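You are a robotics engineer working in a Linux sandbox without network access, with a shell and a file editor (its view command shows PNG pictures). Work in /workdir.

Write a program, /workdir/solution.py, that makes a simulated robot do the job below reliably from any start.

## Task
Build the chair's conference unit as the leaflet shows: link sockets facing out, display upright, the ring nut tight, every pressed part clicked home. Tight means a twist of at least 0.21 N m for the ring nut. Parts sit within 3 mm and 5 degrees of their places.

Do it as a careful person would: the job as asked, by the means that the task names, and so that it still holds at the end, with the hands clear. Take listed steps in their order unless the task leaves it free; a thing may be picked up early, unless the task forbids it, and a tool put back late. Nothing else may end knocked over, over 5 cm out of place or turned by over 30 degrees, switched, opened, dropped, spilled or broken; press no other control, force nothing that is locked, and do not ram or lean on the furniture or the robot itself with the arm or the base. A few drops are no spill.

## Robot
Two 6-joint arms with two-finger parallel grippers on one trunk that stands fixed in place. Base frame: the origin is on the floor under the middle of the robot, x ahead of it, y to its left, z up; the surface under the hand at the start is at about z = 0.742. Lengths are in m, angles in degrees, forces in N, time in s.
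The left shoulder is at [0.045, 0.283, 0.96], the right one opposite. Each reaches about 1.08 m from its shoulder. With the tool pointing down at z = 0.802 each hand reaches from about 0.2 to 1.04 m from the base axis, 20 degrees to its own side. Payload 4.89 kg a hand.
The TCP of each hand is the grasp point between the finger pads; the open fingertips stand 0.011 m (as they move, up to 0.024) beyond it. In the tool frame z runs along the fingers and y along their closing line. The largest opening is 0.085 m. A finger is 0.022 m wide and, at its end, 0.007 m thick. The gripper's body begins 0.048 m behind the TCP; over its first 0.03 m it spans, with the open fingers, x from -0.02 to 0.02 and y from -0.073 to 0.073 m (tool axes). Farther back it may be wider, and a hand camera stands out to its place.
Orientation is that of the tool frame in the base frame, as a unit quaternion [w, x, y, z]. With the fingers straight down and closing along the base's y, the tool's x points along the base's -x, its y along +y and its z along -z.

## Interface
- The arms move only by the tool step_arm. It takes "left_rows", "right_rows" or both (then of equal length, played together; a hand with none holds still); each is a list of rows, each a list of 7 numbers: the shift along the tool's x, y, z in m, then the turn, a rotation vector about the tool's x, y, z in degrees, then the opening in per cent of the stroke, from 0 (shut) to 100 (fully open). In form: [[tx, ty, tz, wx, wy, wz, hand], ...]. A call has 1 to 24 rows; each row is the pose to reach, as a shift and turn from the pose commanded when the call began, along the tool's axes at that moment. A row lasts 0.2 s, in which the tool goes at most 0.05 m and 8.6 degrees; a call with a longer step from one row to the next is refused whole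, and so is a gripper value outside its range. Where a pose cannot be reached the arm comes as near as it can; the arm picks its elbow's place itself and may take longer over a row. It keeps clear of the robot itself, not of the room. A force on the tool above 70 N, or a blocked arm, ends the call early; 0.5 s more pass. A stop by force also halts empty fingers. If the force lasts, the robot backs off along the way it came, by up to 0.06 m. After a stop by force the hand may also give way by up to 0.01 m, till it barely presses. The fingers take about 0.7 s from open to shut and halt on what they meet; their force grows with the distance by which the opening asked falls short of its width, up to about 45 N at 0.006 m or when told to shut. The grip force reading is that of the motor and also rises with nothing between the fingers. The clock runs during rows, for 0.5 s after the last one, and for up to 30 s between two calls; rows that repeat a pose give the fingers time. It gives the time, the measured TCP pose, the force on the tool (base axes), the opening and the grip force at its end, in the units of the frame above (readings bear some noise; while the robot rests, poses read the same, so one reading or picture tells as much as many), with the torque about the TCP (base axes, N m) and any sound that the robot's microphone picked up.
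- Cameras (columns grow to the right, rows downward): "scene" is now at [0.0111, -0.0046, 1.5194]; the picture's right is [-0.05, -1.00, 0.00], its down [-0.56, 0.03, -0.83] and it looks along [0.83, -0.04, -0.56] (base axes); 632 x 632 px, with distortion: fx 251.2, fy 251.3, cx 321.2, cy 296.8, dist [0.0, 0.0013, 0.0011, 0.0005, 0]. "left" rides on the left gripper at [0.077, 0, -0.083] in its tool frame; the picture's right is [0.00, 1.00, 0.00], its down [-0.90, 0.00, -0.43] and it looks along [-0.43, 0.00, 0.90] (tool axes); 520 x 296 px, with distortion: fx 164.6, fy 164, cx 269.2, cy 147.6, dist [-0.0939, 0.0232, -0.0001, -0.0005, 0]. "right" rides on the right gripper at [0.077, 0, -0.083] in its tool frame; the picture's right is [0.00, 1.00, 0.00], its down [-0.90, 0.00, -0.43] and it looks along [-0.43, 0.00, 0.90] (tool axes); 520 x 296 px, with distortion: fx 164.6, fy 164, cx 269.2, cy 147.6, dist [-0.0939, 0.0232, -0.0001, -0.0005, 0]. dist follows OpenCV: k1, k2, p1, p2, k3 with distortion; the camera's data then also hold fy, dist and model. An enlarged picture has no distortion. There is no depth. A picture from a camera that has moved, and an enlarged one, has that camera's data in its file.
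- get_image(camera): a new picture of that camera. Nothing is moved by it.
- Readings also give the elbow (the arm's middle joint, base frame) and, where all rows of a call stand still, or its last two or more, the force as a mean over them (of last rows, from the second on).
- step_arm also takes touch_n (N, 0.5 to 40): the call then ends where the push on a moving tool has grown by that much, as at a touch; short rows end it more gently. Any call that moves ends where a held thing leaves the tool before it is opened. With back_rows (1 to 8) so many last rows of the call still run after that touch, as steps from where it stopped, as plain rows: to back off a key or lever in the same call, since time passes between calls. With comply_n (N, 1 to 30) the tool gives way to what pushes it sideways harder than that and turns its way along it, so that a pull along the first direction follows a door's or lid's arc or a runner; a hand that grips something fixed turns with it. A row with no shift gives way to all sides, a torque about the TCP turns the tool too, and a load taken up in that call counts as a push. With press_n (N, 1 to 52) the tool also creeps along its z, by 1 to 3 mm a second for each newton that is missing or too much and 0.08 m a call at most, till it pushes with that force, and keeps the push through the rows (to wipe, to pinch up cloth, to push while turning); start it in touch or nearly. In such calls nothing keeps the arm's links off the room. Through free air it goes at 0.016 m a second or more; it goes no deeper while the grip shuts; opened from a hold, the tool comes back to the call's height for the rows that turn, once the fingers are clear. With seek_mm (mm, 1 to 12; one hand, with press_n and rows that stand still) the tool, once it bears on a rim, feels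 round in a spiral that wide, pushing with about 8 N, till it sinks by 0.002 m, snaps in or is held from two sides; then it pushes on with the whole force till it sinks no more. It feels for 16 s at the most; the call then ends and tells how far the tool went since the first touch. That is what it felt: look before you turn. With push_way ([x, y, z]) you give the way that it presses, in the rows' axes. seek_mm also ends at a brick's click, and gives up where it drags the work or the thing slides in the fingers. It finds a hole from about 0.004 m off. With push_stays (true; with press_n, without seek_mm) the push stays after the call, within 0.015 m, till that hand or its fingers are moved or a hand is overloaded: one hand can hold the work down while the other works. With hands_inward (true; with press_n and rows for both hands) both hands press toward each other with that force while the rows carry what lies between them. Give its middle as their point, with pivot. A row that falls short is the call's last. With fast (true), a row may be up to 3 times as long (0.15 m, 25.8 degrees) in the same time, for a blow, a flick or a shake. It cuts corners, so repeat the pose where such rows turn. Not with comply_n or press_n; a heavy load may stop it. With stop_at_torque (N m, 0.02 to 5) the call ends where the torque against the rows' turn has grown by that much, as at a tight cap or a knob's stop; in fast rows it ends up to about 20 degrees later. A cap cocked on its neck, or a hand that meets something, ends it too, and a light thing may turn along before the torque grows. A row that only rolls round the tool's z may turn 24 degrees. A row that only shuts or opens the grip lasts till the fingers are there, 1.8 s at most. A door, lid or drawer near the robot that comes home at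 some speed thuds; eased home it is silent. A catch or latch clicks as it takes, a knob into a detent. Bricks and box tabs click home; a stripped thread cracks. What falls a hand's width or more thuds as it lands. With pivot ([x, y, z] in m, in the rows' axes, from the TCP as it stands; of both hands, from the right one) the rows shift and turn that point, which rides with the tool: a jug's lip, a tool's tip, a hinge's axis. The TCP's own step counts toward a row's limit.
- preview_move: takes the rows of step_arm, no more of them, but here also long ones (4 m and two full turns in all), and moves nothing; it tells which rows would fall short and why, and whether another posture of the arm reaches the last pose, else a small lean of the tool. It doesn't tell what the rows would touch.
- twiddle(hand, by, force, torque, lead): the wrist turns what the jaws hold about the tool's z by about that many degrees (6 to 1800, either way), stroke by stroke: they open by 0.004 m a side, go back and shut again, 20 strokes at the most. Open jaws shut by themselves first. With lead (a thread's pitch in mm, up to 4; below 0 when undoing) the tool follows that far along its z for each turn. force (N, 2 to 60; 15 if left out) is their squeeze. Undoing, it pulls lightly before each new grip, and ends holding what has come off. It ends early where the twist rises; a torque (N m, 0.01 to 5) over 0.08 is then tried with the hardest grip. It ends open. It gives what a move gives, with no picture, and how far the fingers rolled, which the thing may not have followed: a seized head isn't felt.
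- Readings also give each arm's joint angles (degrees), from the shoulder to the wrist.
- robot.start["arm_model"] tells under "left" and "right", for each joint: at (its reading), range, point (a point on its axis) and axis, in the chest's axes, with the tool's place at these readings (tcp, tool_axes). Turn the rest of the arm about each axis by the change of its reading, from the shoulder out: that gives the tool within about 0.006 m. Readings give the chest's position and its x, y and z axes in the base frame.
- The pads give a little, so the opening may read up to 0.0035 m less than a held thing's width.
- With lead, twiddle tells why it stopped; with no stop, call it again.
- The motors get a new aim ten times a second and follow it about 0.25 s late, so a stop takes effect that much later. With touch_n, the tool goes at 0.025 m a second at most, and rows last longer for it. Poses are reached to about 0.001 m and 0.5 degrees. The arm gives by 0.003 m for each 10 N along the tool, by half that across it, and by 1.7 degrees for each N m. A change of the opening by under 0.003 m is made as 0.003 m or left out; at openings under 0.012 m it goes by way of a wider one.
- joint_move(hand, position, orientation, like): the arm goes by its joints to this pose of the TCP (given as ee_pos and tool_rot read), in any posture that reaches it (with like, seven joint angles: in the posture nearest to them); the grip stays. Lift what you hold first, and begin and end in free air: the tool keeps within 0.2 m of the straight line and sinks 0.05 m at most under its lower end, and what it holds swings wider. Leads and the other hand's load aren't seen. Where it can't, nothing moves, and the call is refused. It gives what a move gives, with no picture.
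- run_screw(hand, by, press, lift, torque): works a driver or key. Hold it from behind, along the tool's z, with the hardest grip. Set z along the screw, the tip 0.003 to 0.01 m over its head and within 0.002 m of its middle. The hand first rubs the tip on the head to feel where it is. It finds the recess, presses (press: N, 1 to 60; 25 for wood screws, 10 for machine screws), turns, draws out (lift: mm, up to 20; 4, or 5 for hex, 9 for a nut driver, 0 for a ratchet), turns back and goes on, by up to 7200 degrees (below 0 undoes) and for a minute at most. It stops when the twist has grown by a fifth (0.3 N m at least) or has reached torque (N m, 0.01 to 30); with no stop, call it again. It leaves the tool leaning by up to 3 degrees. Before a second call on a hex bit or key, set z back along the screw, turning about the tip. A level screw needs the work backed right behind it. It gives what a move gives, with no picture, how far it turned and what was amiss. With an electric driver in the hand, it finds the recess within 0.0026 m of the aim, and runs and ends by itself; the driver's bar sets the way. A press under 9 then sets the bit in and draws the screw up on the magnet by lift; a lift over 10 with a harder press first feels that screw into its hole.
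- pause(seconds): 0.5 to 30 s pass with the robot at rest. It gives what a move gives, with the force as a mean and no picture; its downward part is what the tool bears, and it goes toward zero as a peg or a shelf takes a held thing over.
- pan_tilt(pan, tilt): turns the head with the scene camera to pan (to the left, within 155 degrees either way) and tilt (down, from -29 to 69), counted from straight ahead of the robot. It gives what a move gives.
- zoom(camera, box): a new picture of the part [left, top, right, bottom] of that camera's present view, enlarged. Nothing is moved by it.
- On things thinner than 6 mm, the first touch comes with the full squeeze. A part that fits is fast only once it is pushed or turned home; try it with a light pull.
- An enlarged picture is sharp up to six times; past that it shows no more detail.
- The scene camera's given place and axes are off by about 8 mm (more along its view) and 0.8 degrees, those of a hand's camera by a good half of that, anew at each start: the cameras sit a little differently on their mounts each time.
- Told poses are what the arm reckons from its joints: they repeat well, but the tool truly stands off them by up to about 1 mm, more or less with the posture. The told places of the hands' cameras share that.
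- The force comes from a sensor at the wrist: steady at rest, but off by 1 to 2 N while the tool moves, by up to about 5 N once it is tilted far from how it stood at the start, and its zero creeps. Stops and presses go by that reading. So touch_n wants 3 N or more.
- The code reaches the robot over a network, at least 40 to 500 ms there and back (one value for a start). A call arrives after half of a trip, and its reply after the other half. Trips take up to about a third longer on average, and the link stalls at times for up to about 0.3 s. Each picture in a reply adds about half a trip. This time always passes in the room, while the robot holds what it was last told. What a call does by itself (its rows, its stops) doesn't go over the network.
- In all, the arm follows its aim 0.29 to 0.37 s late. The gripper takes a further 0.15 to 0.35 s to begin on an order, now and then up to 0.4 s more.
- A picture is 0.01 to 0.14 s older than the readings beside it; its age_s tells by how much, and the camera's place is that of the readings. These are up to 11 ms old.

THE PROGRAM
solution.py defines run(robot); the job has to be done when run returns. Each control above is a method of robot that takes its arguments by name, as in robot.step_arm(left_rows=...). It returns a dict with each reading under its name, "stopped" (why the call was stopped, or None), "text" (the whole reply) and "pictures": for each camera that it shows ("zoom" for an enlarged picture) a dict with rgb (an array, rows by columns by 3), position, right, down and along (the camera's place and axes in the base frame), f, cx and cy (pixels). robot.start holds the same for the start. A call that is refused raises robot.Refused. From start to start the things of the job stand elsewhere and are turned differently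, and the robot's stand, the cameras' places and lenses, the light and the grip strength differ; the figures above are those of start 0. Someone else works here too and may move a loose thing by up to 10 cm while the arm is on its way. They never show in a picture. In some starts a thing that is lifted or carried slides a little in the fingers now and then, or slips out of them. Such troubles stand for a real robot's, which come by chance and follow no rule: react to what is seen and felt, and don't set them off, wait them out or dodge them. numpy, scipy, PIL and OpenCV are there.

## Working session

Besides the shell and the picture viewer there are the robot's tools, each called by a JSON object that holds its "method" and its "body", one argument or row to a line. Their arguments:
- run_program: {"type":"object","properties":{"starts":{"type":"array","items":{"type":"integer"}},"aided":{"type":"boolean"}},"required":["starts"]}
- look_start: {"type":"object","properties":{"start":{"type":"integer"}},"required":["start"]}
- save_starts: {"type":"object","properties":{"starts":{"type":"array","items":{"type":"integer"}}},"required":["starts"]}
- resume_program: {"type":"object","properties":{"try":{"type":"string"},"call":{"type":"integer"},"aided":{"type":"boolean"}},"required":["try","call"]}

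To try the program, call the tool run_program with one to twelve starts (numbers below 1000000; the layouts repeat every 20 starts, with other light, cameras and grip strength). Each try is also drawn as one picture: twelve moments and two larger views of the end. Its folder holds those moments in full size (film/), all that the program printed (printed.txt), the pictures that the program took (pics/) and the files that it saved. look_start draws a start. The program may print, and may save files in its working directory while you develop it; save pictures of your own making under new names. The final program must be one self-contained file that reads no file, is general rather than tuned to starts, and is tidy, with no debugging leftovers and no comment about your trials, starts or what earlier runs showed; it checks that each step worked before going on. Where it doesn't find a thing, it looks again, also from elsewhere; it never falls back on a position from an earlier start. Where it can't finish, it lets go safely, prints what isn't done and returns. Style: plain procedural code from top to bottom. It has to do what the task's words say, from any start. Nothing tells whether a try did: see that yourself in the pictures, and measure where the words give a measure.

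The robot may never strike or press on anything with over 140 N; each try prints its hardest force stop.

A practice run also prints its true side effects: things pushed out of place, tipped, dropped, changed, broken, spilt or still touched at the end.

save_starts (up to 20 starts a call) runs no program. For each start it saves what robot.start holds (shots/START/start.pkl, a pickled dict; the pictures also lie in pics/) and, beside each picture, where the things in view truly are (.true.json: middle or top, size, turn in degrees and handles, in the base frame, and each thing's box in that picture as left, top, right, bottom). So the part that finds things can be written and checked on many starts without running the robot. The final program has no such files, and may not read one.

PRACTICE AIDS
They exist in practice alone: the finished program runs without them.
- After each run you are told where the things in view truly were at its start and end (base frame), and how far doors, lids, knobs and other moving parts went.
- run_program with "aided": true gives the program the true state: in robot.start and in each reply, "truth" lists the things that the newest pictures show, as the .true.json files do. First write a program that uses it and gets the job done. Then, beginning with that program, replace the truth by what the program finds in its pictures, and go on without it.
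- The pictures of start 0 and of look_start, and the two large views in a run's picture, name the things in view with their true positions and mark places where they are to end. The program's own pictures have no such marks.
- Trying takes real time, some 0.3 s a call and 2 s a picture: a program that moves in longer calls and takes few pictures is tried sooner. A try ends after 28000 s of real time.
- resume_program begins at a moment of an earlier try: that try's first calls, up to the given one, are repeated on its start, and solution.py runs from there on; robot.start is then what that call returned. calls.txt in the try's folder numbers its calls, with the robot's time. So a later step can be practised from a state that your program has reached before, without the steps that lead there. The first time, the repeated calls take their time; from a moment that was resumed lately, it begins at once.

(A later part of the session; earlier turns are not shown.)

```bash
cd /workdir && cat src/g_look.py src/h_plan.py
```

```text
# ---------------------------------------------------------------- looking at the work

def unit_solids():
    """The shell with the parts that are built in."""
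    return SHAPES["shell"] + [solid for name in state["built"] for solid in moved(SHAPES[kind(name)], *SEATS[name])]


def overview():
    """With both arms parked, a wide and sharp picture of the table, joined from four enlargements."""
    for hand in HANDS:
        park(hand)
    lens = state["lens"]["scene"]
    half = 0.235 * lens["f"]
    middles = np.clip(lens["cx"] + lens["f"] * np.array([-0.675, -0.225, 0.225, 0.675]), half, lens["rgb"].shape[1] - half)
    tiles = [enlarged("scene", [u - half, lens["cy"] - half, u + half, lens["cy"] + half]) for u in middles]
    first, (high, wide, _) = tiles[0], tiles[0]["rgb"].shape
    joined = np.zeros((high, int(first["cx"] + (wide - tiles[-1]["cx"]) * first["f"] / tiles[-1]["f"]), 3), np.uint8)
    for tile in tiles:
        k = first["f"] / tile["f"]
        placing = np.array([[k, 0, first["cx"] - k * tile["cx"]], [0, k, first["cy"] - k * tile["cy"]]])
        cv2.warpAffine(tile["rgb"], placing, joined.shape[1::-1], joined, cv2.INTER_CUBIC, cv2.BORDER_TRANSPARENT)
    return view_of("scene", dict(first, rgb=joined))


def viewpoint(target, heading, pitch, distance):
    """A tool pose from which the camera sees the target clear of the fingers."""
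    pose = pointing(heading, pitch)
    pose[:3, 3] = target - carry(pose @ CAMERA, [0, -0.2 * distance, distance])
    return pose


def sighting(view, pose):
    """The shell's edge points and where a picture shows them."""
    points, _ = visible_edges(SHAPES["shell"], pose, view)
    return view, points, project(view, carry(pose, points))


def solve_mount(camera, sightings, slack):
    """Finds how a camera sits on its mount, and the shell's pose, from sightings that must agree; gives the misfit in pixels."""
    shell = state["where"]["shell"]

    def misfit(x):
        state["mount"][camera] = twist(x[:6] * slack[:6])
        state["where"]["shell"] = shell @ shift(*(x[6:9] * slack[6:9])) @ turn(z=x[9] * slack[9])
        return np.concatenate([(project(view, carry(state["where"]["shell"], points)) - pixels).ravel() * 3 / np.sqrt(len(points))
                               for view, points, pixels in sightings] + [x])

    return np.sqrt((misfit(least_squares(misfit, np.zeros(10)).x)[:-10] ** 2).sum() / 9 / len(sightings))


def calibrate(hand):
    """Looks at the shell from five sides to find the hand camera's true place and the table's height."""
    use(hand)
    solids, shell = SHAPES["shell"], state["where"]["shell"]
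    ahead, sightings = azimuth_to(hand, shell[:3, 3]), []
    for heading, pitch, distance in ((0, 0, 270), (80, 0, 250), (0, 28, 270), (-80, 0, 250), (0, -18, 250)):
        travel(hand, viewpoint(shell[:3, 3], ahead + heading, pitch, distance))
        view = snap(hand, carry(shell, hull_points(solids)), 12 if sightings else 35)
        pose = sweep(solids, shell, view, (24, 24, 12) if sightings else (39, 39, 27), 3, (-2, 0, 2))
        pose, share = fit(solids, pose, view, [8, 8, 8, 2, 2, 3], (4, 3, 2, 2, 2))
        log("cal", between(shell, pose), share)  #dbg
        if share > 0.6:
            shell = shell if sightings else shift(*pose[:3, 3]) @ turn(z=yaw_of(pose))
            sightings.append(sighting(view, pose))
        elif not sightings:
            raise Trouble("the shell is not where it was seen")
    misfit = solve_mount(hand, sightings, [6, 6, 10, 0.6, 0.6, 0.6, 50, 50, 30, 20])
    log("CAL", hand, between(np.eye(4), state["mount"][hand]), misfit, state["where"]["shell"][:3, 3], yaw_of(state["where"]["shell"]))  #dbg
    if len(sightings) < 4 or misfit > 1.2:
        state["mount"][hand] = np.eye(4)
        raise Trouble("the views of the shell do not agree")
    state["heights"][hand] = state["where"]["shell"][2, 3]


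def get_bearings():
    """Finds the shell, calibrates the three cameras on it, and finds the other things."""
    state["mount"]["scene"] = np.eye(4)
    view = overview()
    shell = find(view, "shell", busy_spots(view))
    if shell is None:
        raise Trouble("the shell was not found")
    state["where"]["shell"], _ = fit(SHAPES["shell"], shell, view, [15, 15, 15, 0, 0, 2], (4, 3, 2, 2, 2))
    from_head = sighting(view, state["where"]["shell"])
    for hand in HANDS:
        if hand not in state["heights"]:
            calibrate(hand)
    state["table"] = np.mean(list(state["heights"].values()))
    solve_mount("scene", [from_head], [6, 6, 10, 0.6, 0.6, 0.6, 0.1, 0.1, 0.1, 0.02])
    note_things(view)


def note_things(view):
    """Notes where a picture shows the leaflet and the parts that are not built in yet."""
    for solid in unit_solids():
        hide(view, carry(state["where"]["shell"], hull_points([solid])))
    state["where"] = {name: pose for name, pose in state["where"].items() if name not in SEATS}
    state["where"].update(find_all(view, ["leaflet"] + [name for name in SEATS if name not in state["built"]]))
    state["overview"] = view
    log_things(view)  #dbg


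def look_again():
    """Finds the unit and the loose things anew, since any of them may have been moved."""
    view, solids = overview(), unit_solids()
    shell, share = fit(solids, state["where"]["shell"], view, [3, 3, 0, 0, 0, 2], (3, 2, 2))
    if share < 0.55:
        shell = sweep(solids, state["where"]["shell"], view, (130, 130, 0), 3, np.arange(-45, 46, 3))
        shell, share = fit(solids, shell, view, [4, 4, 0, 0, 0, 3], (4, 3, 2, 2))
    log("again: unit", between(state["where"]["shell"], shell), share)  #dbg
    if share < 0.45:
        raise Trouble("the unit was not found")
    state["where"]["shell"] = shell
    note_things(view)


def measure_unit(hand, screens=()):
    """Measures the unit's pose from where the hand is."""
    solids, before = unit_solids(), state["where"]["shell"]
    view = snap(hand, carry(before, hull_points(SHAPES["shell"])), 0)
    view["screens"] += screens
    shell, share = fit(solids, before, view, [2, 2, 1, 0.1, 0.1, 1])
    if share < 0.5:
        other = fit(solids, sweep(solids, before, view, (16, 16, 0), 1.5, np.arange(-9, 10, 1.5)), view, [2, 2, 1, 0.1, 0.1, 1])
        shell, share = other if other[1] > share + 0.1 else (shell, share)
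    log("unit", between(before, shell), share); overlay(view, [(solids, shell)], "unit")  #dbg
    if share < 0.33:
        raise Trouble("the unit is not where it was seen")
    state["where"]["shell"] = shell


def seat_of(name):
    return state["where"]["shell"] @ shift(*SEATS[name])


def measure_seated(hand, name):
    """How a part lies, counted from its seat; None where it is not seen there."""
    measure_unit(hand)
    solids, seat = SHAPES[kind(name)], seat_of(name)
    view = snap(hand, carry(seat, hull_points(solids[:2])), 10)
    view["screens"].append((unit_solids(), state["where"]["shell"]))
    pose = sweep(solids, seat @ shift(z=3), view, (0.5, 0.5, 5), 0.5)
    pose, share = fit(solids, pose, view, [0.5, 0.5, 3, 2, 2, 0 if name in ANY_WAY else 2])
    log("SEATED", name, between(seat, pose), share, true_seat(name)); overlay(view, [(solids, pose)], "seated" + name)  #dbg
    return between(seat, pose) if share > 0.4 else None


# ---------------------------------------------------------------- choosing hand and grasp

# Where a part is held: x, y, the fingertips' height, and its width for each way that the hand may face.
GRASPS = {
    "driver": (0, 0, 12, {0: 45}),
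    "ballast": (0, 0, 7.5, {0: 48, 90: 26}),
    "socket": (0, 0, 7.5, {0: 22, 180: 22}),
    "board": (0, 21, 12.6, {0: 28, 180: 28}),
    "display": (0, 0, 3, {0: 76, 90: 42, -90: 42}),
    "cover": (-17.5, 14, 7, {0: 36.5, 180: 36.5}),
    "grille": (0, 0, 5.5, {0: 54.5}),
    "nut": (0, 0, 1.5, {0: 29.5}),
    "knob": (0, 0, 2, {0: 20}),
    "red key": (0, 0, 1.5, {0: 44, 90: 18}),
    "blue key": (0, 0, 1.5, {0: 24, 90: 18}),
    "orange key": (0, 0, 1.5, {0: 17}),
    "yellow key": (0, 0, 1.5, {0: 17}),
    "green key": (0, 0, 1.5, {0: 17}),
    "gooseneck": (0, 0, 18, {0: 20.3}),
    "foam": (0, 0, 12, {0: 26}),
}
OPEN_TO_TAKE, OPEN_TO_LEAVE = 12, 5


def grasp_pose(name, facing, pitch):
    """The tool's pose in a part's frame; a leaning hand is set so that its pads still cover the part's middle."""
    x, y, low, widths = GRASPS[kind(name)]
    sine, cosine = np.sin(np.radians(pitch)), np.cos(np.radians(pitch))
    ahead = {"socket": -1.5, "cover": 0, "gooseneck": 9.5 - 11 * cosine}.get(kind(name), 11 * sine)
    return (shift(x, y) @ turn(z=facing) @ shift(0, ahead, low + 11 * sine) @ pointing(90, pitch)
            @ shift(z=-tip_length(widths[facing])))


def cloud(solids):
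    """Points all over the solids' skins."""
    found = []
    for solid in solids:
        corners = hull_points([solid])
        axes = [np.linspace(a, b, int(np.clip((b - a) / 3, 3, 30))) for a, b in zip(corners.min(axis=0), corners.max(axis=0))]
        points = np.vstack([np.stack(np.meshgrid(*axes), axis=-1).reshape(-1, 3)]
                           + [rim(piece["z"][-1], piece["shapes"][-1])[:, :3] for piece in (solid, *solid["holes"])])
        found.append(points[np.abs(depth_in(solid, points) - 3.4) < 3.6])
    return np.vstack(found)


def obstacles(but, near):
    """Points on the unit and on the loose things around a place."""
    points = [carry(pose, cloud(unit_solids() if name == "shell" else SHAPES[kind(name)]))
              for name, pose in state["where"].items() if name != but]
    points = np.vstack(points)
    return points[np.linalg.norm(points[:, :2] - near[:2, 3], axis=1) < 230]


def clearance(pose, opening, points):
    """How far the hand stays from the points, and all of it but the fingertips from the table."""
    solids = gripper_solids(opening) + [slab(-300, -110, disc(0, 0, 110))]
    points = local(pose, points)
    points = points[(points[:, 2] < 35) & (np.abs(points[:, 1]) < 100) & (points[:, 0] > -65)]
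    nearest = min(-depth_in(solid, points).max(initial=-10) for solid in solids)
    return min(nearest, carry(pose, hull_points(solids[:2]))[:, 2].min() - state["table"] - 5)


def holds(name, pose, spare):
    """For each hand, facing and pitch that can hold the part at the pose: a cost, and the best of its like poses."""
    spins = np.arange(0, 360, 15) if name in ANY_WAY else (0, 180) if name in TWO_WAY else (0,)
    poses = [pose @ turn(z=spin) for spin in (spins if lean_of(pose) < 45 else (0,))]
    points, found = obstacles(name, pose), {}
    for hand in HANDS:
        for facing, width in GRASPS[kind(name)][3].items():
            for pitch in range(40, 61, 5) if name == "gooseneck" else range(0, 46, 5):
                grasp, best = grasp_pose(name, facing, pitch), np.inf
                costs = [strain(hand, like @ grasp) + (pitch / 20) ** 2 + 2 * (facing != 0) for like in poses]
                for i in np.argsort(costs):
                    if costs[i] >= best:
                        break
                    room = clearance(poses[i] @ grasp, min(width + spare, STROKE), points)
                    cost = costs[i] + 3 * max(0, spare / 2 - room) ** 2 / spare
                    if room > 0.3 and cost < best:
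                        best, found[hand, facing, pitch] = cost, (cost, poses[i])
    return found


def best_way(starts, ends):
    """The cheapest hold that serves at both ends: hand, facing, pitch and the part's two poses; else None."""
    shared = [key for key in starts if key in ends]
    if not shared:
        return None
    key = min(shared, key=lambda key: starts[key][0] + ends[key][0])
    return (*key, starts[key][1], ends[key][1])


def free_spots(name):
    """Poses for a part on bare mat, those that both arms reach most easily first."""
    radius = np.hypot(*carry(resting(name), hull_points(SHAPES[kind(name)])).T[:2]).max() + 30
    patch = np.vstack([rim(0, disc(0, 0, 2 * r))[:, :3] for r in np.arange(5, radius, 8)])
    view = state["overview"]
    spots = [(x, y) for x in range(480, 900, 30) for y in range(-360, 600, 30)
             if pixel_values(coloured(view, "mat"), project(view, carry(upright(x, y, 0), patch))).mean() > 0.985]
    spots.sort(key=lambda spot: max(np.linalg.norm(state["shoulder"][hand][:2] - spot) for hand in HANDS))
    return [upright(x, y, yaw) @ resting(name) for x, y in spots[:24:2] for yaw in (-90, -125, -55)]


def way_by_table(name):
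    """A way to a spot on the mat from which the part can be taken to its seat."""
    starts, ends = holds(name, state["where"][name], OPEN_TO_TAKE), holds(name, seat_of(name), OPEN_TO_LEAVE)
    for spot in free_spots(name) if starts and ends else ():
        halts = holds(name, spot, OPEN_TO_TAKE)
        if best_way(starts, halts) and best_way(halts, ends):
            return best_way(starts, halts)
    raise Trouble(f"no hand can take the {name} to its seat")
```

```bash
cd /workdir && cat dev/x_common.py dev/x_ops.py dev/x3.py dev/x4.py dev/mk.sh
```

```text
import pickle, time, os
np.set_printoptions(precision=2, suppress=True, linewidth=200)
TN = {"unit shell": "shell", "steel ballast": "ballast", "main board": "board", "link socket block": "socket", "loudspeaker driver": "driver",
      "top cover": "cover", "display module": "display", "ring nut": "nut", "speaker grille": "grille", "green vote key": "green key",
      "yellow vote key": "yellow key", "orange vote key": "orange key", "blue priority key": "blue key", "red talk key": "red key", "volume knob": "knob",
      "short gooseneck": "gooseneck", "foam windshield": "foam"}
def true_poses():
    out = {}
    for t in state["last"].get("truth", []):
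        n = TN.get(t["name"], t["name"])
        p = shift(1000 * t["centre"][0], 1000 * t["centre"][1], 1000 * t["foot_top_z"][0]) @ turn(z=t["yaw"])
        if n == "shell": p = p @ shift(y=16.7)
        if n == "socket":
            p = p @ shift(y=-2.5); n = "socket 2" if "socket 1" in out else "socket 1"
        out[n] = p
    return out
def begin(robot):
    state.update(robot=robot, last=dict(robot.start), table=742.0, mount={c: np.eye(4) for c in HANDS + ("scene",)},
                 opening={h: 1000 * robot.start[h + "_gripper_width"] for h in HANDS}, where={}, built=[], lens=robot.start["pictures"],
                 shoulder={h: 1000 * (np.array(robot.start["chest position"]) + robot.start["arm_model"][h]["point"][0]) for h in HANDS})
    state['aim'] = {h: tool(h) for h in HANDS}
def say(hand, tag, r=None):
    extra = ''
    if r is not None:
        known = ('time_s', 'left_', 'right_', 'chest', 'head pan', 'left joints', 'right joints')
        extra = ' | '.join(l for l in r['text'].split('\n') if not l.startswith(known))
    print('  %-14s t=%.1f' % (tag, state['last']['time_s']), 'F', force(hand), 'T', state['last'][hand + '_wrist_torque'], 'gap %.1f' % gap(hand), 'gf', state['last'][hand + '_grip_force'], extra)
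def dump():
    pickle.dump({k: v for k, v in state.items() if k not in ('robot', 'last')}, open('state_%d.pkl' % state['last']['time_s'], 'wb'))
def overlay(view, items, tag):
    im = cv2.resize(view['rgb'], None, fx=2, fy=2, interpolation=cv2.INTER_CUBIC)
    for (solids, pose), col in zip(items, ((0, 255, 0), (255, 0, 255), (255, 255, 0))):
        pts, _ = visible_edges(solids, pose, view)
        for u, v in project(view, carry(pose, pts)): cv2.circle(im, (int((u * 2 + .5) * 16), int((v * 2 + .5) * 16)), 14, col, -1, cv2.LINE_AA, 4)
    state['n'] = state.get('n', 0) + 1
    cv2.imwrite('o_%04d_%s.jpg' % (state['last']['time_s'], tag.replace(' ', '')), im[::-1, ::-1, ::-1])
def load(robot, path):
    if 'left_ee_pos' not in robot.start: robot.start.update(robot.pause(seconds=0.5))
    begin(robot)
    s = pickle.load(open(path, 'rb'))
    state.update(s)
    if 'lens' not in s: state['lens'] = pickle.load(open('/workdir/shots/0/start.pkl', 'rb'))['pictures']
GRASP = {"driver": (0, 0, 45, 12), "ballast": (0, 0, 48, 7.5), "socket": (0, 0, 22, 7.5), "board": (0, 21, 28, 12.6), "display": (0, 0, 76, 3),
         "cover": (-17.5, 14, 36, 7), "grille": (0, 0, 54, 5.5), "nut": (0, 0, 29.6, 1.5), "knob": (0, 0, 20, 2), "red key": (0, 0, 44, 1.5),
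         "blue key": (0, 0, 24, 1.5), "orange key": (0, 0, 17, 1.5), "yellow key": (0, 0, 17, 1.5), "green key": (0, 0, 17, 1.5), "foam": (0, 0, 26, 12), "gooseneck": (0, 0, 20, 20)}
PLACE = {"driver": (-58, 16, 6), "ballast": (-52, -38, 6), "socket 1": (-6, 49.4, 6), "socket 2": (32, 49.4, 6), "board": (40, -17, 13),
         "display": (40, 4, 25), "cover": (0, 0, 29), "grille": (-58, 16, 37), "nut": (74, 44, 42), "knob": (-8, 46, 42.5), "red key": (64, -41, 42.5),
         "blue key": (14, -41, 42.5), "orange key": (-24, -41, 42.5), "yellow key": (-52, -41, 42.5), "green key": (-80, -41, 42.5), "gooseneck": (74, 44, 41), "foam": (74, 44, 275)}
ROUND = ("driver", "grille", "nut", "knob", "orange key", "yellow key", "green key", "foam", "gooseneck")
def kind(n): return "socket" if n.startswith("socket") else n
def unit():
    s = list(SHAPES["shell"])
    for n in state["built"]: s += moved(SHAPES[kind(n)], *PLACE[n])
    return s
def grasp_pose(n, pitch):
    x, y, w, low = GRASP[kind(n)]
    s = 11 * np.sin(np.radians(pitch))
    ahead = {"socket": -1.5, "cover": 0}.get(kind(n), s)
    return shift(x, y + ahead, low + s) @ pointing(90, pitch) @ shift(z=-tip_length(w))
def park(hand):
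    s = 1 if hand == 'left' else -1
    t = tool(hand)
    move(hand, shift(z=max(0, 900 - t[2, 3])) @ t, shift(560, s * 480, 1000) @ pointing(0, 0))
def rest(hand):
    e = between(state['aim'][hand], tool(hand))
    state['aim'][hand] = state['aim'][hand] @ twist(0.3 * e); state['tare'] = force(hand)
def pick(hand, n, pitch, heading=None):
    solids, p = SHAPES[kind(n)], state["where"][n]
    if n in ROUND:
        p = upright(p[0, 3], p[1, 3], (azimuth_to(hand, p[:3, 3]) if heading is None else heading) - 90)
    g = grasp_pose(n, pitch); w = GRASP[kind(n)][2]
    state["opening"][hand] = min(85, w + 12)
    t = tool(hand); top = p @ shift(y=-20, z=110 if n == 'cover' else 70) @ g
    print('PICK', n, hand, pitch, 'span %.0f %.0f' % posture(hand, p @ g))
    move(hand, shift(z=max(0, top[2, 3] - t[2, 3])) @ t, top, settle=2); rest(hand)
    view = snap(hand, carry(p, hull_points(solids)), 1.5 if n != 'cover' else 1.1)
    rnd = n in ROUND
    q = sweep(solids, p, view, (6, 6, 0), 0.6, (0,) if rnd else (-2, 0, 2))
    q, share = fit(solids, q, [view], [2, 2, 0.5, 0, 0, 0 if rnd else 3])
    print('  seen', between(p, q), '%.2f' % share)
    p = q
    move(hand, p @ shift(z=30) @ g, p @ shift(z=5) @ g, p @ shift(z=1) @ g, p @ g, settle=1); say(hand, 'down')
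    print('  at', between(p @ g, tool(hand)))
    grip(hand, 22 if n == 'foam' else 0); say(hand, 'shut')
    held = np.linalg.inv(tool(hand)) @ p
    r = move(hand, shift(z=20) @ tool(hand), shift(z=70) @ tool(hand), pace=20); say(hand, 'lifted', r)
    if r['stopped']: raise Trouble()
    return held
def hover(hand, n, held, height, spin=0, err=(0, 0, 0)):
    solids = SHAPES[kind(n)]
    place = shift(*PLACE[n]) @ turn(z=spin)
    shell = state["where"]["shell"]
    up = shell @ place @ shift(z=max(height, 70 - PLACE[n][2])) @ np.linalg.inv(held)
    goal = shell @ place @ shift(z=height) @ np.linalg.inv(held)
    print('HOVER', n, 'span %.0f %.0f' % posture(hand, goal))
    r = move(hand, up, goal, settle=2); rest(hand)
    view = snap(hand, carry(tool(hand) @ held, hull_points(solids[:2] if n == 'gooseneck' else solids)), 1.3)
    q, share = fit(solids, view['tool'] @ held, [view], [1.5, 1.5, 1.5, 2, 0.5, 0 if n in ROUND else 1], (10, 6, 4, 3, 2, 2))
    print('  in hand', between(view['tool'] @ held, q), '%.2f' % share); overlay(view, [(solids, q)], 'hand' + n)
    held = np.linalg.inv(view['tool']) @ q
    view = snap(hand, carry(shell, hull_points(SHAPES['shell'])), 1.0)
    hide(view, carry(view['tool'] @ held, hull_points(solids) * 1.05))
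    q, share = fit(unit(), shell, [view], [2, 2, 1, 0.1, 0.1, 1], (6, 4, 3, 2, 2))
    print('  shell', between(shell, q), '%.2f' % share)
    if n in ('grille', 'knob', 'gooseneck', 'foam'): overlay(view, [(unit(), q)], 'shell' + n)
    state["where"]["shell"] = q
    return held, q @ place @ shift(err[0], err[1], 0) @ turn(z=err[2])
def where(hand, held, seat, tag, r=None):
    extra = '' if r is None else ' '.join(l[:60] for l in r['text'].split('\n') if l.startswith(('heard', 'stopped')))
    print('  %-6s' % tag, between(seat, tool(hand) @ held)[:3], 'give', (tool(hand) - state['aim'][hand])[:3, 3], 'F', force(hand) - state['tare'], 'gap %.1f' % gap(hand), extra)
def lower(hand, held, seat, start):
    move(hand, seat @ shift(z=start) @ np.linalg.inv(held), pace=10, settle=2); rest(hand); where(hand, held, seat, 'start')
def press(hand, held, seat, limit, big=4, most=16):
    for k in range(most):
        f = force(hand) - state['tare']
        if f[2] > limit: break
        r = play(hand, [shift(0.25 * f[0], 0.25 * f[1], -np.clip((limit + 3 - f[2]) * 0.4, 1, big)) @ state['aim'][hand]] * 2); where(hand, held, seat, 'push', r)
        if 'heard' in r['text'] or r['stopped']: return True
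def ease(hand):
    move(hand, tool(hand), pace=10)
def release(hand, n, extra=6):
    grip(hand, min(85, GRASP[kind(n)][2] + extra))
    move(hand, shift(z=15) @ tool(hand), shift(z=50) @ tool(hand), pace=20, settle=2); rest(hand)
def poke(hand, n, x, y, z, pitch, limit, heading=90):
    shell = state['where']['shell']
    state['opening'][hand] = 0
    s = 11 * np.sin(np.radians(pitch))
    seat = shell @ shift(*PLACE[n])
    g = seat @ shift(x, y, z + s) @ pointing(heading, pitch) @ shift(z=-tip_length(0))
    move(hand, shift(z=20) @ g, shift(z=8) @ g, settle=3); rest(hand)
    print('POKE'); press(hand, np.linalg.inv(g) @ seat, seat, limit, 5)
    move(hand, tool(hand), shift(z=45) @ g, settle=2)
def check(hand, n):
    shell = state["where"]["shell"]; solids = SHAPES[kind(n)]
    if n in state['built']: state['built'].remove(n)
    view = snap(hand, carry(shell, hull_points(SHAPES['shell'])), 1.0)
    shell2, share = fit(unit(), shell, [view], [2, 2, 1, 0.1, 0.1, 1], (4, 3, 2, 2))
    tp = true_poses()
    p = shell2 @ shift(*PLACE[n]); state["where"]["shell"] = shell2
    view = snap(hand, carry(p, hull_points(solids)), 1.5); view['screens'].append((unit(), shell2))
    q = sweep(solids, p, view, (1, 1, 8), 0.5)
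    q, s2 = fit(solids, q, [view], [.5, .5, 3, 1, 1, 0 if n in ROUND else 2])
    print('  CHECK shell', between(shell, shell2), '%.2f' % share, 'part', between(p, q), '%.2f' % s2); overlay(view, [(solids, q)], 'check' + n)
    tp.update(true_poses())
    for k in tp:
        if kind(k) == kind(n): print('  TRUE', k, between(tp.get('shell', shell2) @ shift(*PLACE[n]), tp[k]))
    state["built"].append(n); dump()
def screw(hand, pitch, spin, half, goal):
    axis = state['where']['shell'] @ shift(*PLACE['nut'])
    g = grasp_pose('nut', pitch); a0 = spin + half; z = local(axis, (tool(hand) @ np.linalg.inv(g))[:3, 3])[2]
    def at(a, z): return axis @ turn(z=a) @ shift(z=z) @ g
    def tq(): return state['last'][hand + '_wrist_torque'][2] + np.cross((tool(hand) - axis)[:3, 3] / 1000, force(hand) - state['tare'])[2]
    for stroke in range(30):
        out = []
        for a in np.arange(a0, spin - half + 1, -20):
            r = play(hand, [at(a - d, z - 1.5) for d in (7, 14, 20, 20)])
            out.append('%.2f' % tq() + ('H' if 'heard' in r['text'] else '') + ('S' if r['stopped'] else ''))
            if tq() > 0.12: break
        t = [t for t in state['last']['truth'] if t['name'] == 'ring nut']
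        print(stroke, out, force(hand) - state['tare'], 'gap %.1f' % gap(hand), t and (t[0]['centre'], t[0]['yaw']))
        if tq() > 0.12:
            a -= 20
            for k in range(14):
                a -= 3; r = play(hand, [at(a, z - 1.5)] * 3); print('   ', a, '%.2f' % tq(), force(hand) - state['tare'], 'heard' in r['text'], 'lag %.1f' % between(tool(hand), state['aim'][hand])[5])
                if tq() > goal: break
            ease(hand); return
        grip(hand, 38); z = 3
        move(hand, *[at(a, z) for a in np.linspace(spin - half, a0, 11)[1:]]); grip(hand, 0)
        if stroke % 3 == 0: call('zoom', camera=hand, box=[220, 120, 320, 176])
def run(robot):
    load(robot, '/workdir/runs/008_start0/state_346.pkl'); state['built'] = list(dict.fromkeys(state['built']))
    for pitch, op in ((0, 0), (20, 0), (38, 0), (-38, 0), (0, 55), (30, 55)):
        state['opening']['left'] = op
        g = shift(720, 300, 742 + 11 * abs(np.sin(np.radians(pitch)))) @ pointing(0, pitch) @ shift(z=-tip_length(op))
        if pitch == op == 0: move('left', shift(z=90) @ g)
        move('left', shift(z=25) @ g, shift(z=4) @ g, shift(z=-5) @ g, settle=2); print('TIP', pitch, op, gap('left'), (tool('left') - g)[2, 3], force('left'))
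        move('left', shift(z=25) @ g)
    park('left')
    for n, pitch, spin, top, y in (('grille', 30, 0, 14, 9), ('nut', 15, 90, 0, 0), ('knob', 15, 45, 15, 0), ('red key', 10, 0, 12, 8), ('blue key', 10, 0, 12, 8), ('orange key', 15, 45, 12, 0)):
        try:
            held = pick('right', n, pitch)
        except Trouble:
            call('zoom', camera='right', box=[100, 0, 420, 180]); state['where'][n] = true_poses()[n]
            GRASP[n] = GRASP[n][:3] + (1.5,); held = pick('right', n, pitch)
        held, seat = hover('right', n, held, 24, spin)
        lower('right', held, seat, {'nut': 14, 'knob': 11}.get(n, 8))
        if n == 'nut':
            press('right', held, seat, 4, 3); screw('right', pitch, 50, 40, 0.45); release('right', n, 9); check('right', n); continue
        click = press('right', held, seat, 25, 3); ease('right')
        release('right', n); check('right', n)
        if not click:
            poke('right', n, -8 * np.sin(np.radians(spin)), 8 * np.cos(np.radians(spin)), top, pitch, 50, 90 + spin); check('right', n)
def run(robot):
    load(robot, '/workdir/runs/009_start0/state_751.pkl')
    hand, n = 'right', 'gooseneck'; S = SHAPES[n]
    p = shift(667, 30, 751) @ turn(z=96) @ turn(y=90.4) @ shift(z=-131) @ turn(z=-90)
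    state['built'].remove('nut')
    g = shift(0, 1.5, 25) @ pointing(90, 40) @ shift(z=-tip_length(20))
    move(hand, shift(z=40) @ tool(hand))
    for k in range(3):
        state['opening'][hand] = 36
        move(hand, shift(z=120) @ p @ shift(z=60) @ g, settle=2); rest(hand)
        view = snap(hand, carry(p, hull_points(S)), 1.2)
        q = sweep(S, p, view, (9, 0, 9), 0.6, (0,))
        q, share = fit(S, q, [view], [2, 0.3, 2, 0, 2, 0]); print('seen', between(p, q), share); p = q
        move(hand, shift(z=30) @ p @ g, shift(z=5) @ p @ g, p @ g, settle=2); say(hand, 'down')
        grip(hand, 0); say(hand, 'shut'); held = np.linalg.inv(tool(hand)) @ p
        for dz in (15, 85):
            r = move(hand, shift(z=dz) @ state['aim'][hand], pace=20, settle=2); say(hand, 'lifted', r)
            view = snap(hand, carry(tool(hand) @ held, hull_points(S[:2])), 2)
            q, share = fit(S, view['tool'] @ held, [view], [1.5, 1.5, 1.5, 3, 0.5, 0], (10, 6, 4, 3, 2, 2))
            print('  in hand', between(view['tool'] @ held, q), '%.2f' % share); overlay(view, [(S, q)], 'hand' + n)
            if gap(hand) < 15: break
        else: break
    else: return
    held, seat = hover(hand, n, held, 28, 45)
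    lower(hand, held, seat, 15)
    click = press(hand, held, seat, 40, 3, 22); ease(hand)
    grip(hand, 40); move(hand, tool(hand) @ shift(z=-70), settle=2)
    check(hand, n)
    if not click: return
    move(hand, shift(-40, -150, 0) @ tool(hand))
    n = 'foam'; state['where'][n] = upright(911, -284, 0)
    held = pick(hand, n, 25)
    move(hand, shift(z=270) @ tool(hand))
    held, seat = hover(hand, n, held, 50, 45)
    p = state['where']['shell'] @ shift(*PLACE['gooseneck'])
    view = snap(hand, carry(p, hull_points(S[3:])), 1.5)
    q = sweep(S[3:], p, view, (6, 6, 0), 0.5)
    q, share = fit(S[3:], q, [view], [3, 3, 0.5, 0, 0, 0]); print('head', between(p, q), share); overlay(view, [(S, q)], 'head')
    seat = shift(*(q - p)[:3, 3]) @ seat
    lower(hand, held, seat, 31)
    click = press(hand, held, seat, 25, 3, 22); ease(hand)
    release(hand, n, 14); check(hand, n)
#!/bin/bash
cd /workdir; cat src/a_head.py src/b_shapes.py src/c_model.py src/d_arm.py src/e_eye.py src/f_calib.py dev/x_common.py dev/x_ops.py "$@" > solution.py; python3 -m py_compile solution.py
```

```bash
cd /workdir && ls runs runs/* | head -120; cat dev/t15.py; cat dev/ds.py; ls start0/pics pics old
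```

```text
runs:
002_start0
003_start0
004_start0
005_start0
006_start0
007_start0
008_start0
009_start0
010_start0
011_start0
012_start20
012_start21
012_start22
012_start23
012_start24
012_start25
012_start26
012_start27
012_start28
012_start29
013_start30
013_start31
013_start32
013_start33
013_start34
013_start35
013_start36
013_start37
013_start38
013_start39

runs/002_start0:
calls.txt
film.png
pics
printed.txt
solution.py

runs/003_start0:
calls.txt
film.png
pics
printed.txt
solution.py

runs/004_start0:
calls.txt
film.png
printed.txt
solution.py

runs/005_start0:
calls.txt
film.png
pics.pkl
printed.txt
solution.py

runs/006_start0:
calls.txt
film.png
o_0047_pickdriver.jpg
o_0059_handdriver.jpg
o_0059_shelldriver.jpg
o_0073_checkdriver.jpg
o_0076_pickballast.jpg
o_0087_handballast.jpg
o_0087_shellballast.jpg
o_0101_checkballast.jpg
o_0104_picksocket1.jpg
o_0114_handsocket1.jpg
o_0114_shellsocket1.jpg
o_0128_checksocket1.jpg
o_0132_picksocket2.jpg
o_0143_handsocket2.jpg
o_0143_shellsocket2.jpg
o_0157_checksocket2.jpg
o_0165_pickboard.jpg
o_0176_handboard.jpg
o_0176_shellboard.jpg
o_0190_checkboard.jpg
o_0195_pickdisplay.jpg
o_0206_handdisplay.jpg
o_0206_shelldisplay.jpg
o_0222_checkdisplay.jpg
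printed.txt
solution.py
state_101.pkl
state_128.pkl
state_157.pkl
state_190.pkl
state_222.pkl
state_43.pkl
state_73.pkl

runs/007_start0:
calls.txt
film
film.png
pics
printed.txt
solution.py

runs/008_start0:
calls.txt
film
film.png
o_0295_pickcover.jpg
o_0306_handcover.jpg
o_0306_shellcover.jpg
o_0316_checkcover.jpg
o_0346_checkcover.jpg
o_0354_pickgrille.jpg
o_0364_handgrille.jpg
o_0364_shellgrille.jpg
o_0375_checkgrille.jpg
o_0408_checkgrille.jpg
o_0411_picknut.jpg
o_0421_handnut.jpg
exec(open('/workdir/dev/ds.py').read())
import time, os
if not os.path.exists('/workdir/dev/where.pkl'):
    W={}
    for s in range(20,40):
        V,T=views(s); W[s]=find_all(V[0],['shell','leaflet']+list(SEATS))
    pickle.dump(W,open('/workdir/dev/where.pkl','wb'))
W=pickle.load(open('/workdir/dev/where.pkl','rb'))
print('  ',*['%-9s'%n[:9] for n in SEATS])
def fmt(w,n): return '%s%d%s'%(w[0][0],w[2],'f' if w[1] else '')+('%+d'%between(seat_of(n),w[4])[5].round() if n in ANY_WAY and w[4][2,3]>745 else '')
for s in map(int,sys.argv[1:]):
    V,T=views(s); state.update(where=dict(W[s]),built=[],overview=V[0]); out=[]; t0=time.time()
    for n in SEATS:
        try:
            w=best_way(holds(n,state['where'][n],OPEN_TO_TAKE),holds(n,seat_of(n),OPEN_TO_LEAVE)); o=''
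            if w is None:
                w=way_by_table(n); o=fmt(w,n)+'>'; state['where'][n]=w[4]
                w=best_way(holds(n,state['where'][n],OPEN_TO_TAKE),holds(n,seat_of(n),OPEN_TO_LEAVE))
            out.append(o+fmt(w,n))
        except Trouble: out.append('XX%d/%d'%(len(holds(n,state['where'][n],OPEN_TO_TAKE)),len(holds(n,seat_of(n),OPEN_TO_LEAVE))))
        del state['where'][n]; state['built'].append(n)
    print(s,*['%-9s'%o for o in out],'%.0fs'%(time.time()-t0),flush=True)
exec(open('/workdir/dev/off.py').read())
def data(s):
    return pickle.load(open(glob.glob('/workdir/runs/01[23]_start%d/data.pkl' % s)[0], 'rb'))
TN = {"unit shell": "shell", "steel ballast": "ballast", "main board": "board", "link socket block": "socket", "loudspeaker driver": "driver",
      "top cover": "cover", "display module": "display", "ring nut": "nut", "speaker grille": "grille", "green vote key": "green key",
      "yellow vote key": "yellow key", "orange vote key": "orange key", "blue priority key": "blue key", "red talk key": "red key", "volume knob": "knob",
      "short gooseneck": "gooseneck", "foam windshield": "foam"}
def truth(D):
    out = []
    for t in D['truth'].values():
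        n = TN.get(t['name'])
        if not n: continue
        p = shift(1000 * t["centre"][0], 1000 * t["centre"][1], 742) @ turn(z=t["yaw"])
        if n == "shell": p = p @ shift(y=16.7)
        if n == "socket": p = p @ shift(y=-2.5)
        if n == 'gooseneck': p = p @ shift(z=9.2) @ turn(y=90.4) @ shift(z=-131) @ turn(z=-90)
        if not any(m == n and np.linalg.norm((q - p)[:3, 3]) < 5 for m, q in out): out.append((n, p))
    return out
def stitched(pics):
    f = pics[0]['f']; c = np.max([[p['cx'] / p['f'], p['cy'] / p['f']] for p in pics], axis=0) * f
    size = np.max([(632 - np.array([p['cx'], p['cy']])) / p['f'] for p in pics], axis=0) * f + c
    rgb = np.zeros((int(size[1]), int(size[0]), 3), np.uint8)
    for p in pics:
        k = f / p['f']
        cv2.warpAffine(p['rgb'], np.array([[k, 0, c[0] - k * p['cx']], [0, k, c[1] - k * p['cy']]]), rgb.shape[1::-1], rgb, cv2.INTER_CUBIC, cv2.BORDER_TRANSPARENT)
    return dict(pics[0], rgb=rgb, cx=c[0], cy=c[1])
def views(s):
    D = data(s)
    state.update(table=742.0, mount={c: np.eye(4) for c in ('left', 'right', 'scene')}, lens=D['lens'], shoulder=D['shoulder'])
    V = [mkview(stitched([p for t, c, p in D['pics'][:4]]), 'scene')] + [mkview(p, c) for t, c, p in D['pics'][4:]]
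    for v in V[1:]:
        for solid in gripper_solids(85):
            if solid["shapes"][0, 0] == 0: hide(v, carry(v["tool"], hull_points([solid])))
    import os
    if os.path.exists('/workdir/dev/mounts.pkl'): state['mount'] = pickle.load(open('/workdir/dev/mounts.pkl', 'rb'))[s]
    return V, truth(D)
old:
f_calib.py
src1

pics:
layouts.png
m.png
m1.png
m2.png
o13.png
o18.png
o23.png
o28.png
o33.png
o38.png
r.png
s

start0/pics:
000_left.json
000_left.png
000_right.json
000_right.png
000_scene.json
000_scene.png
```

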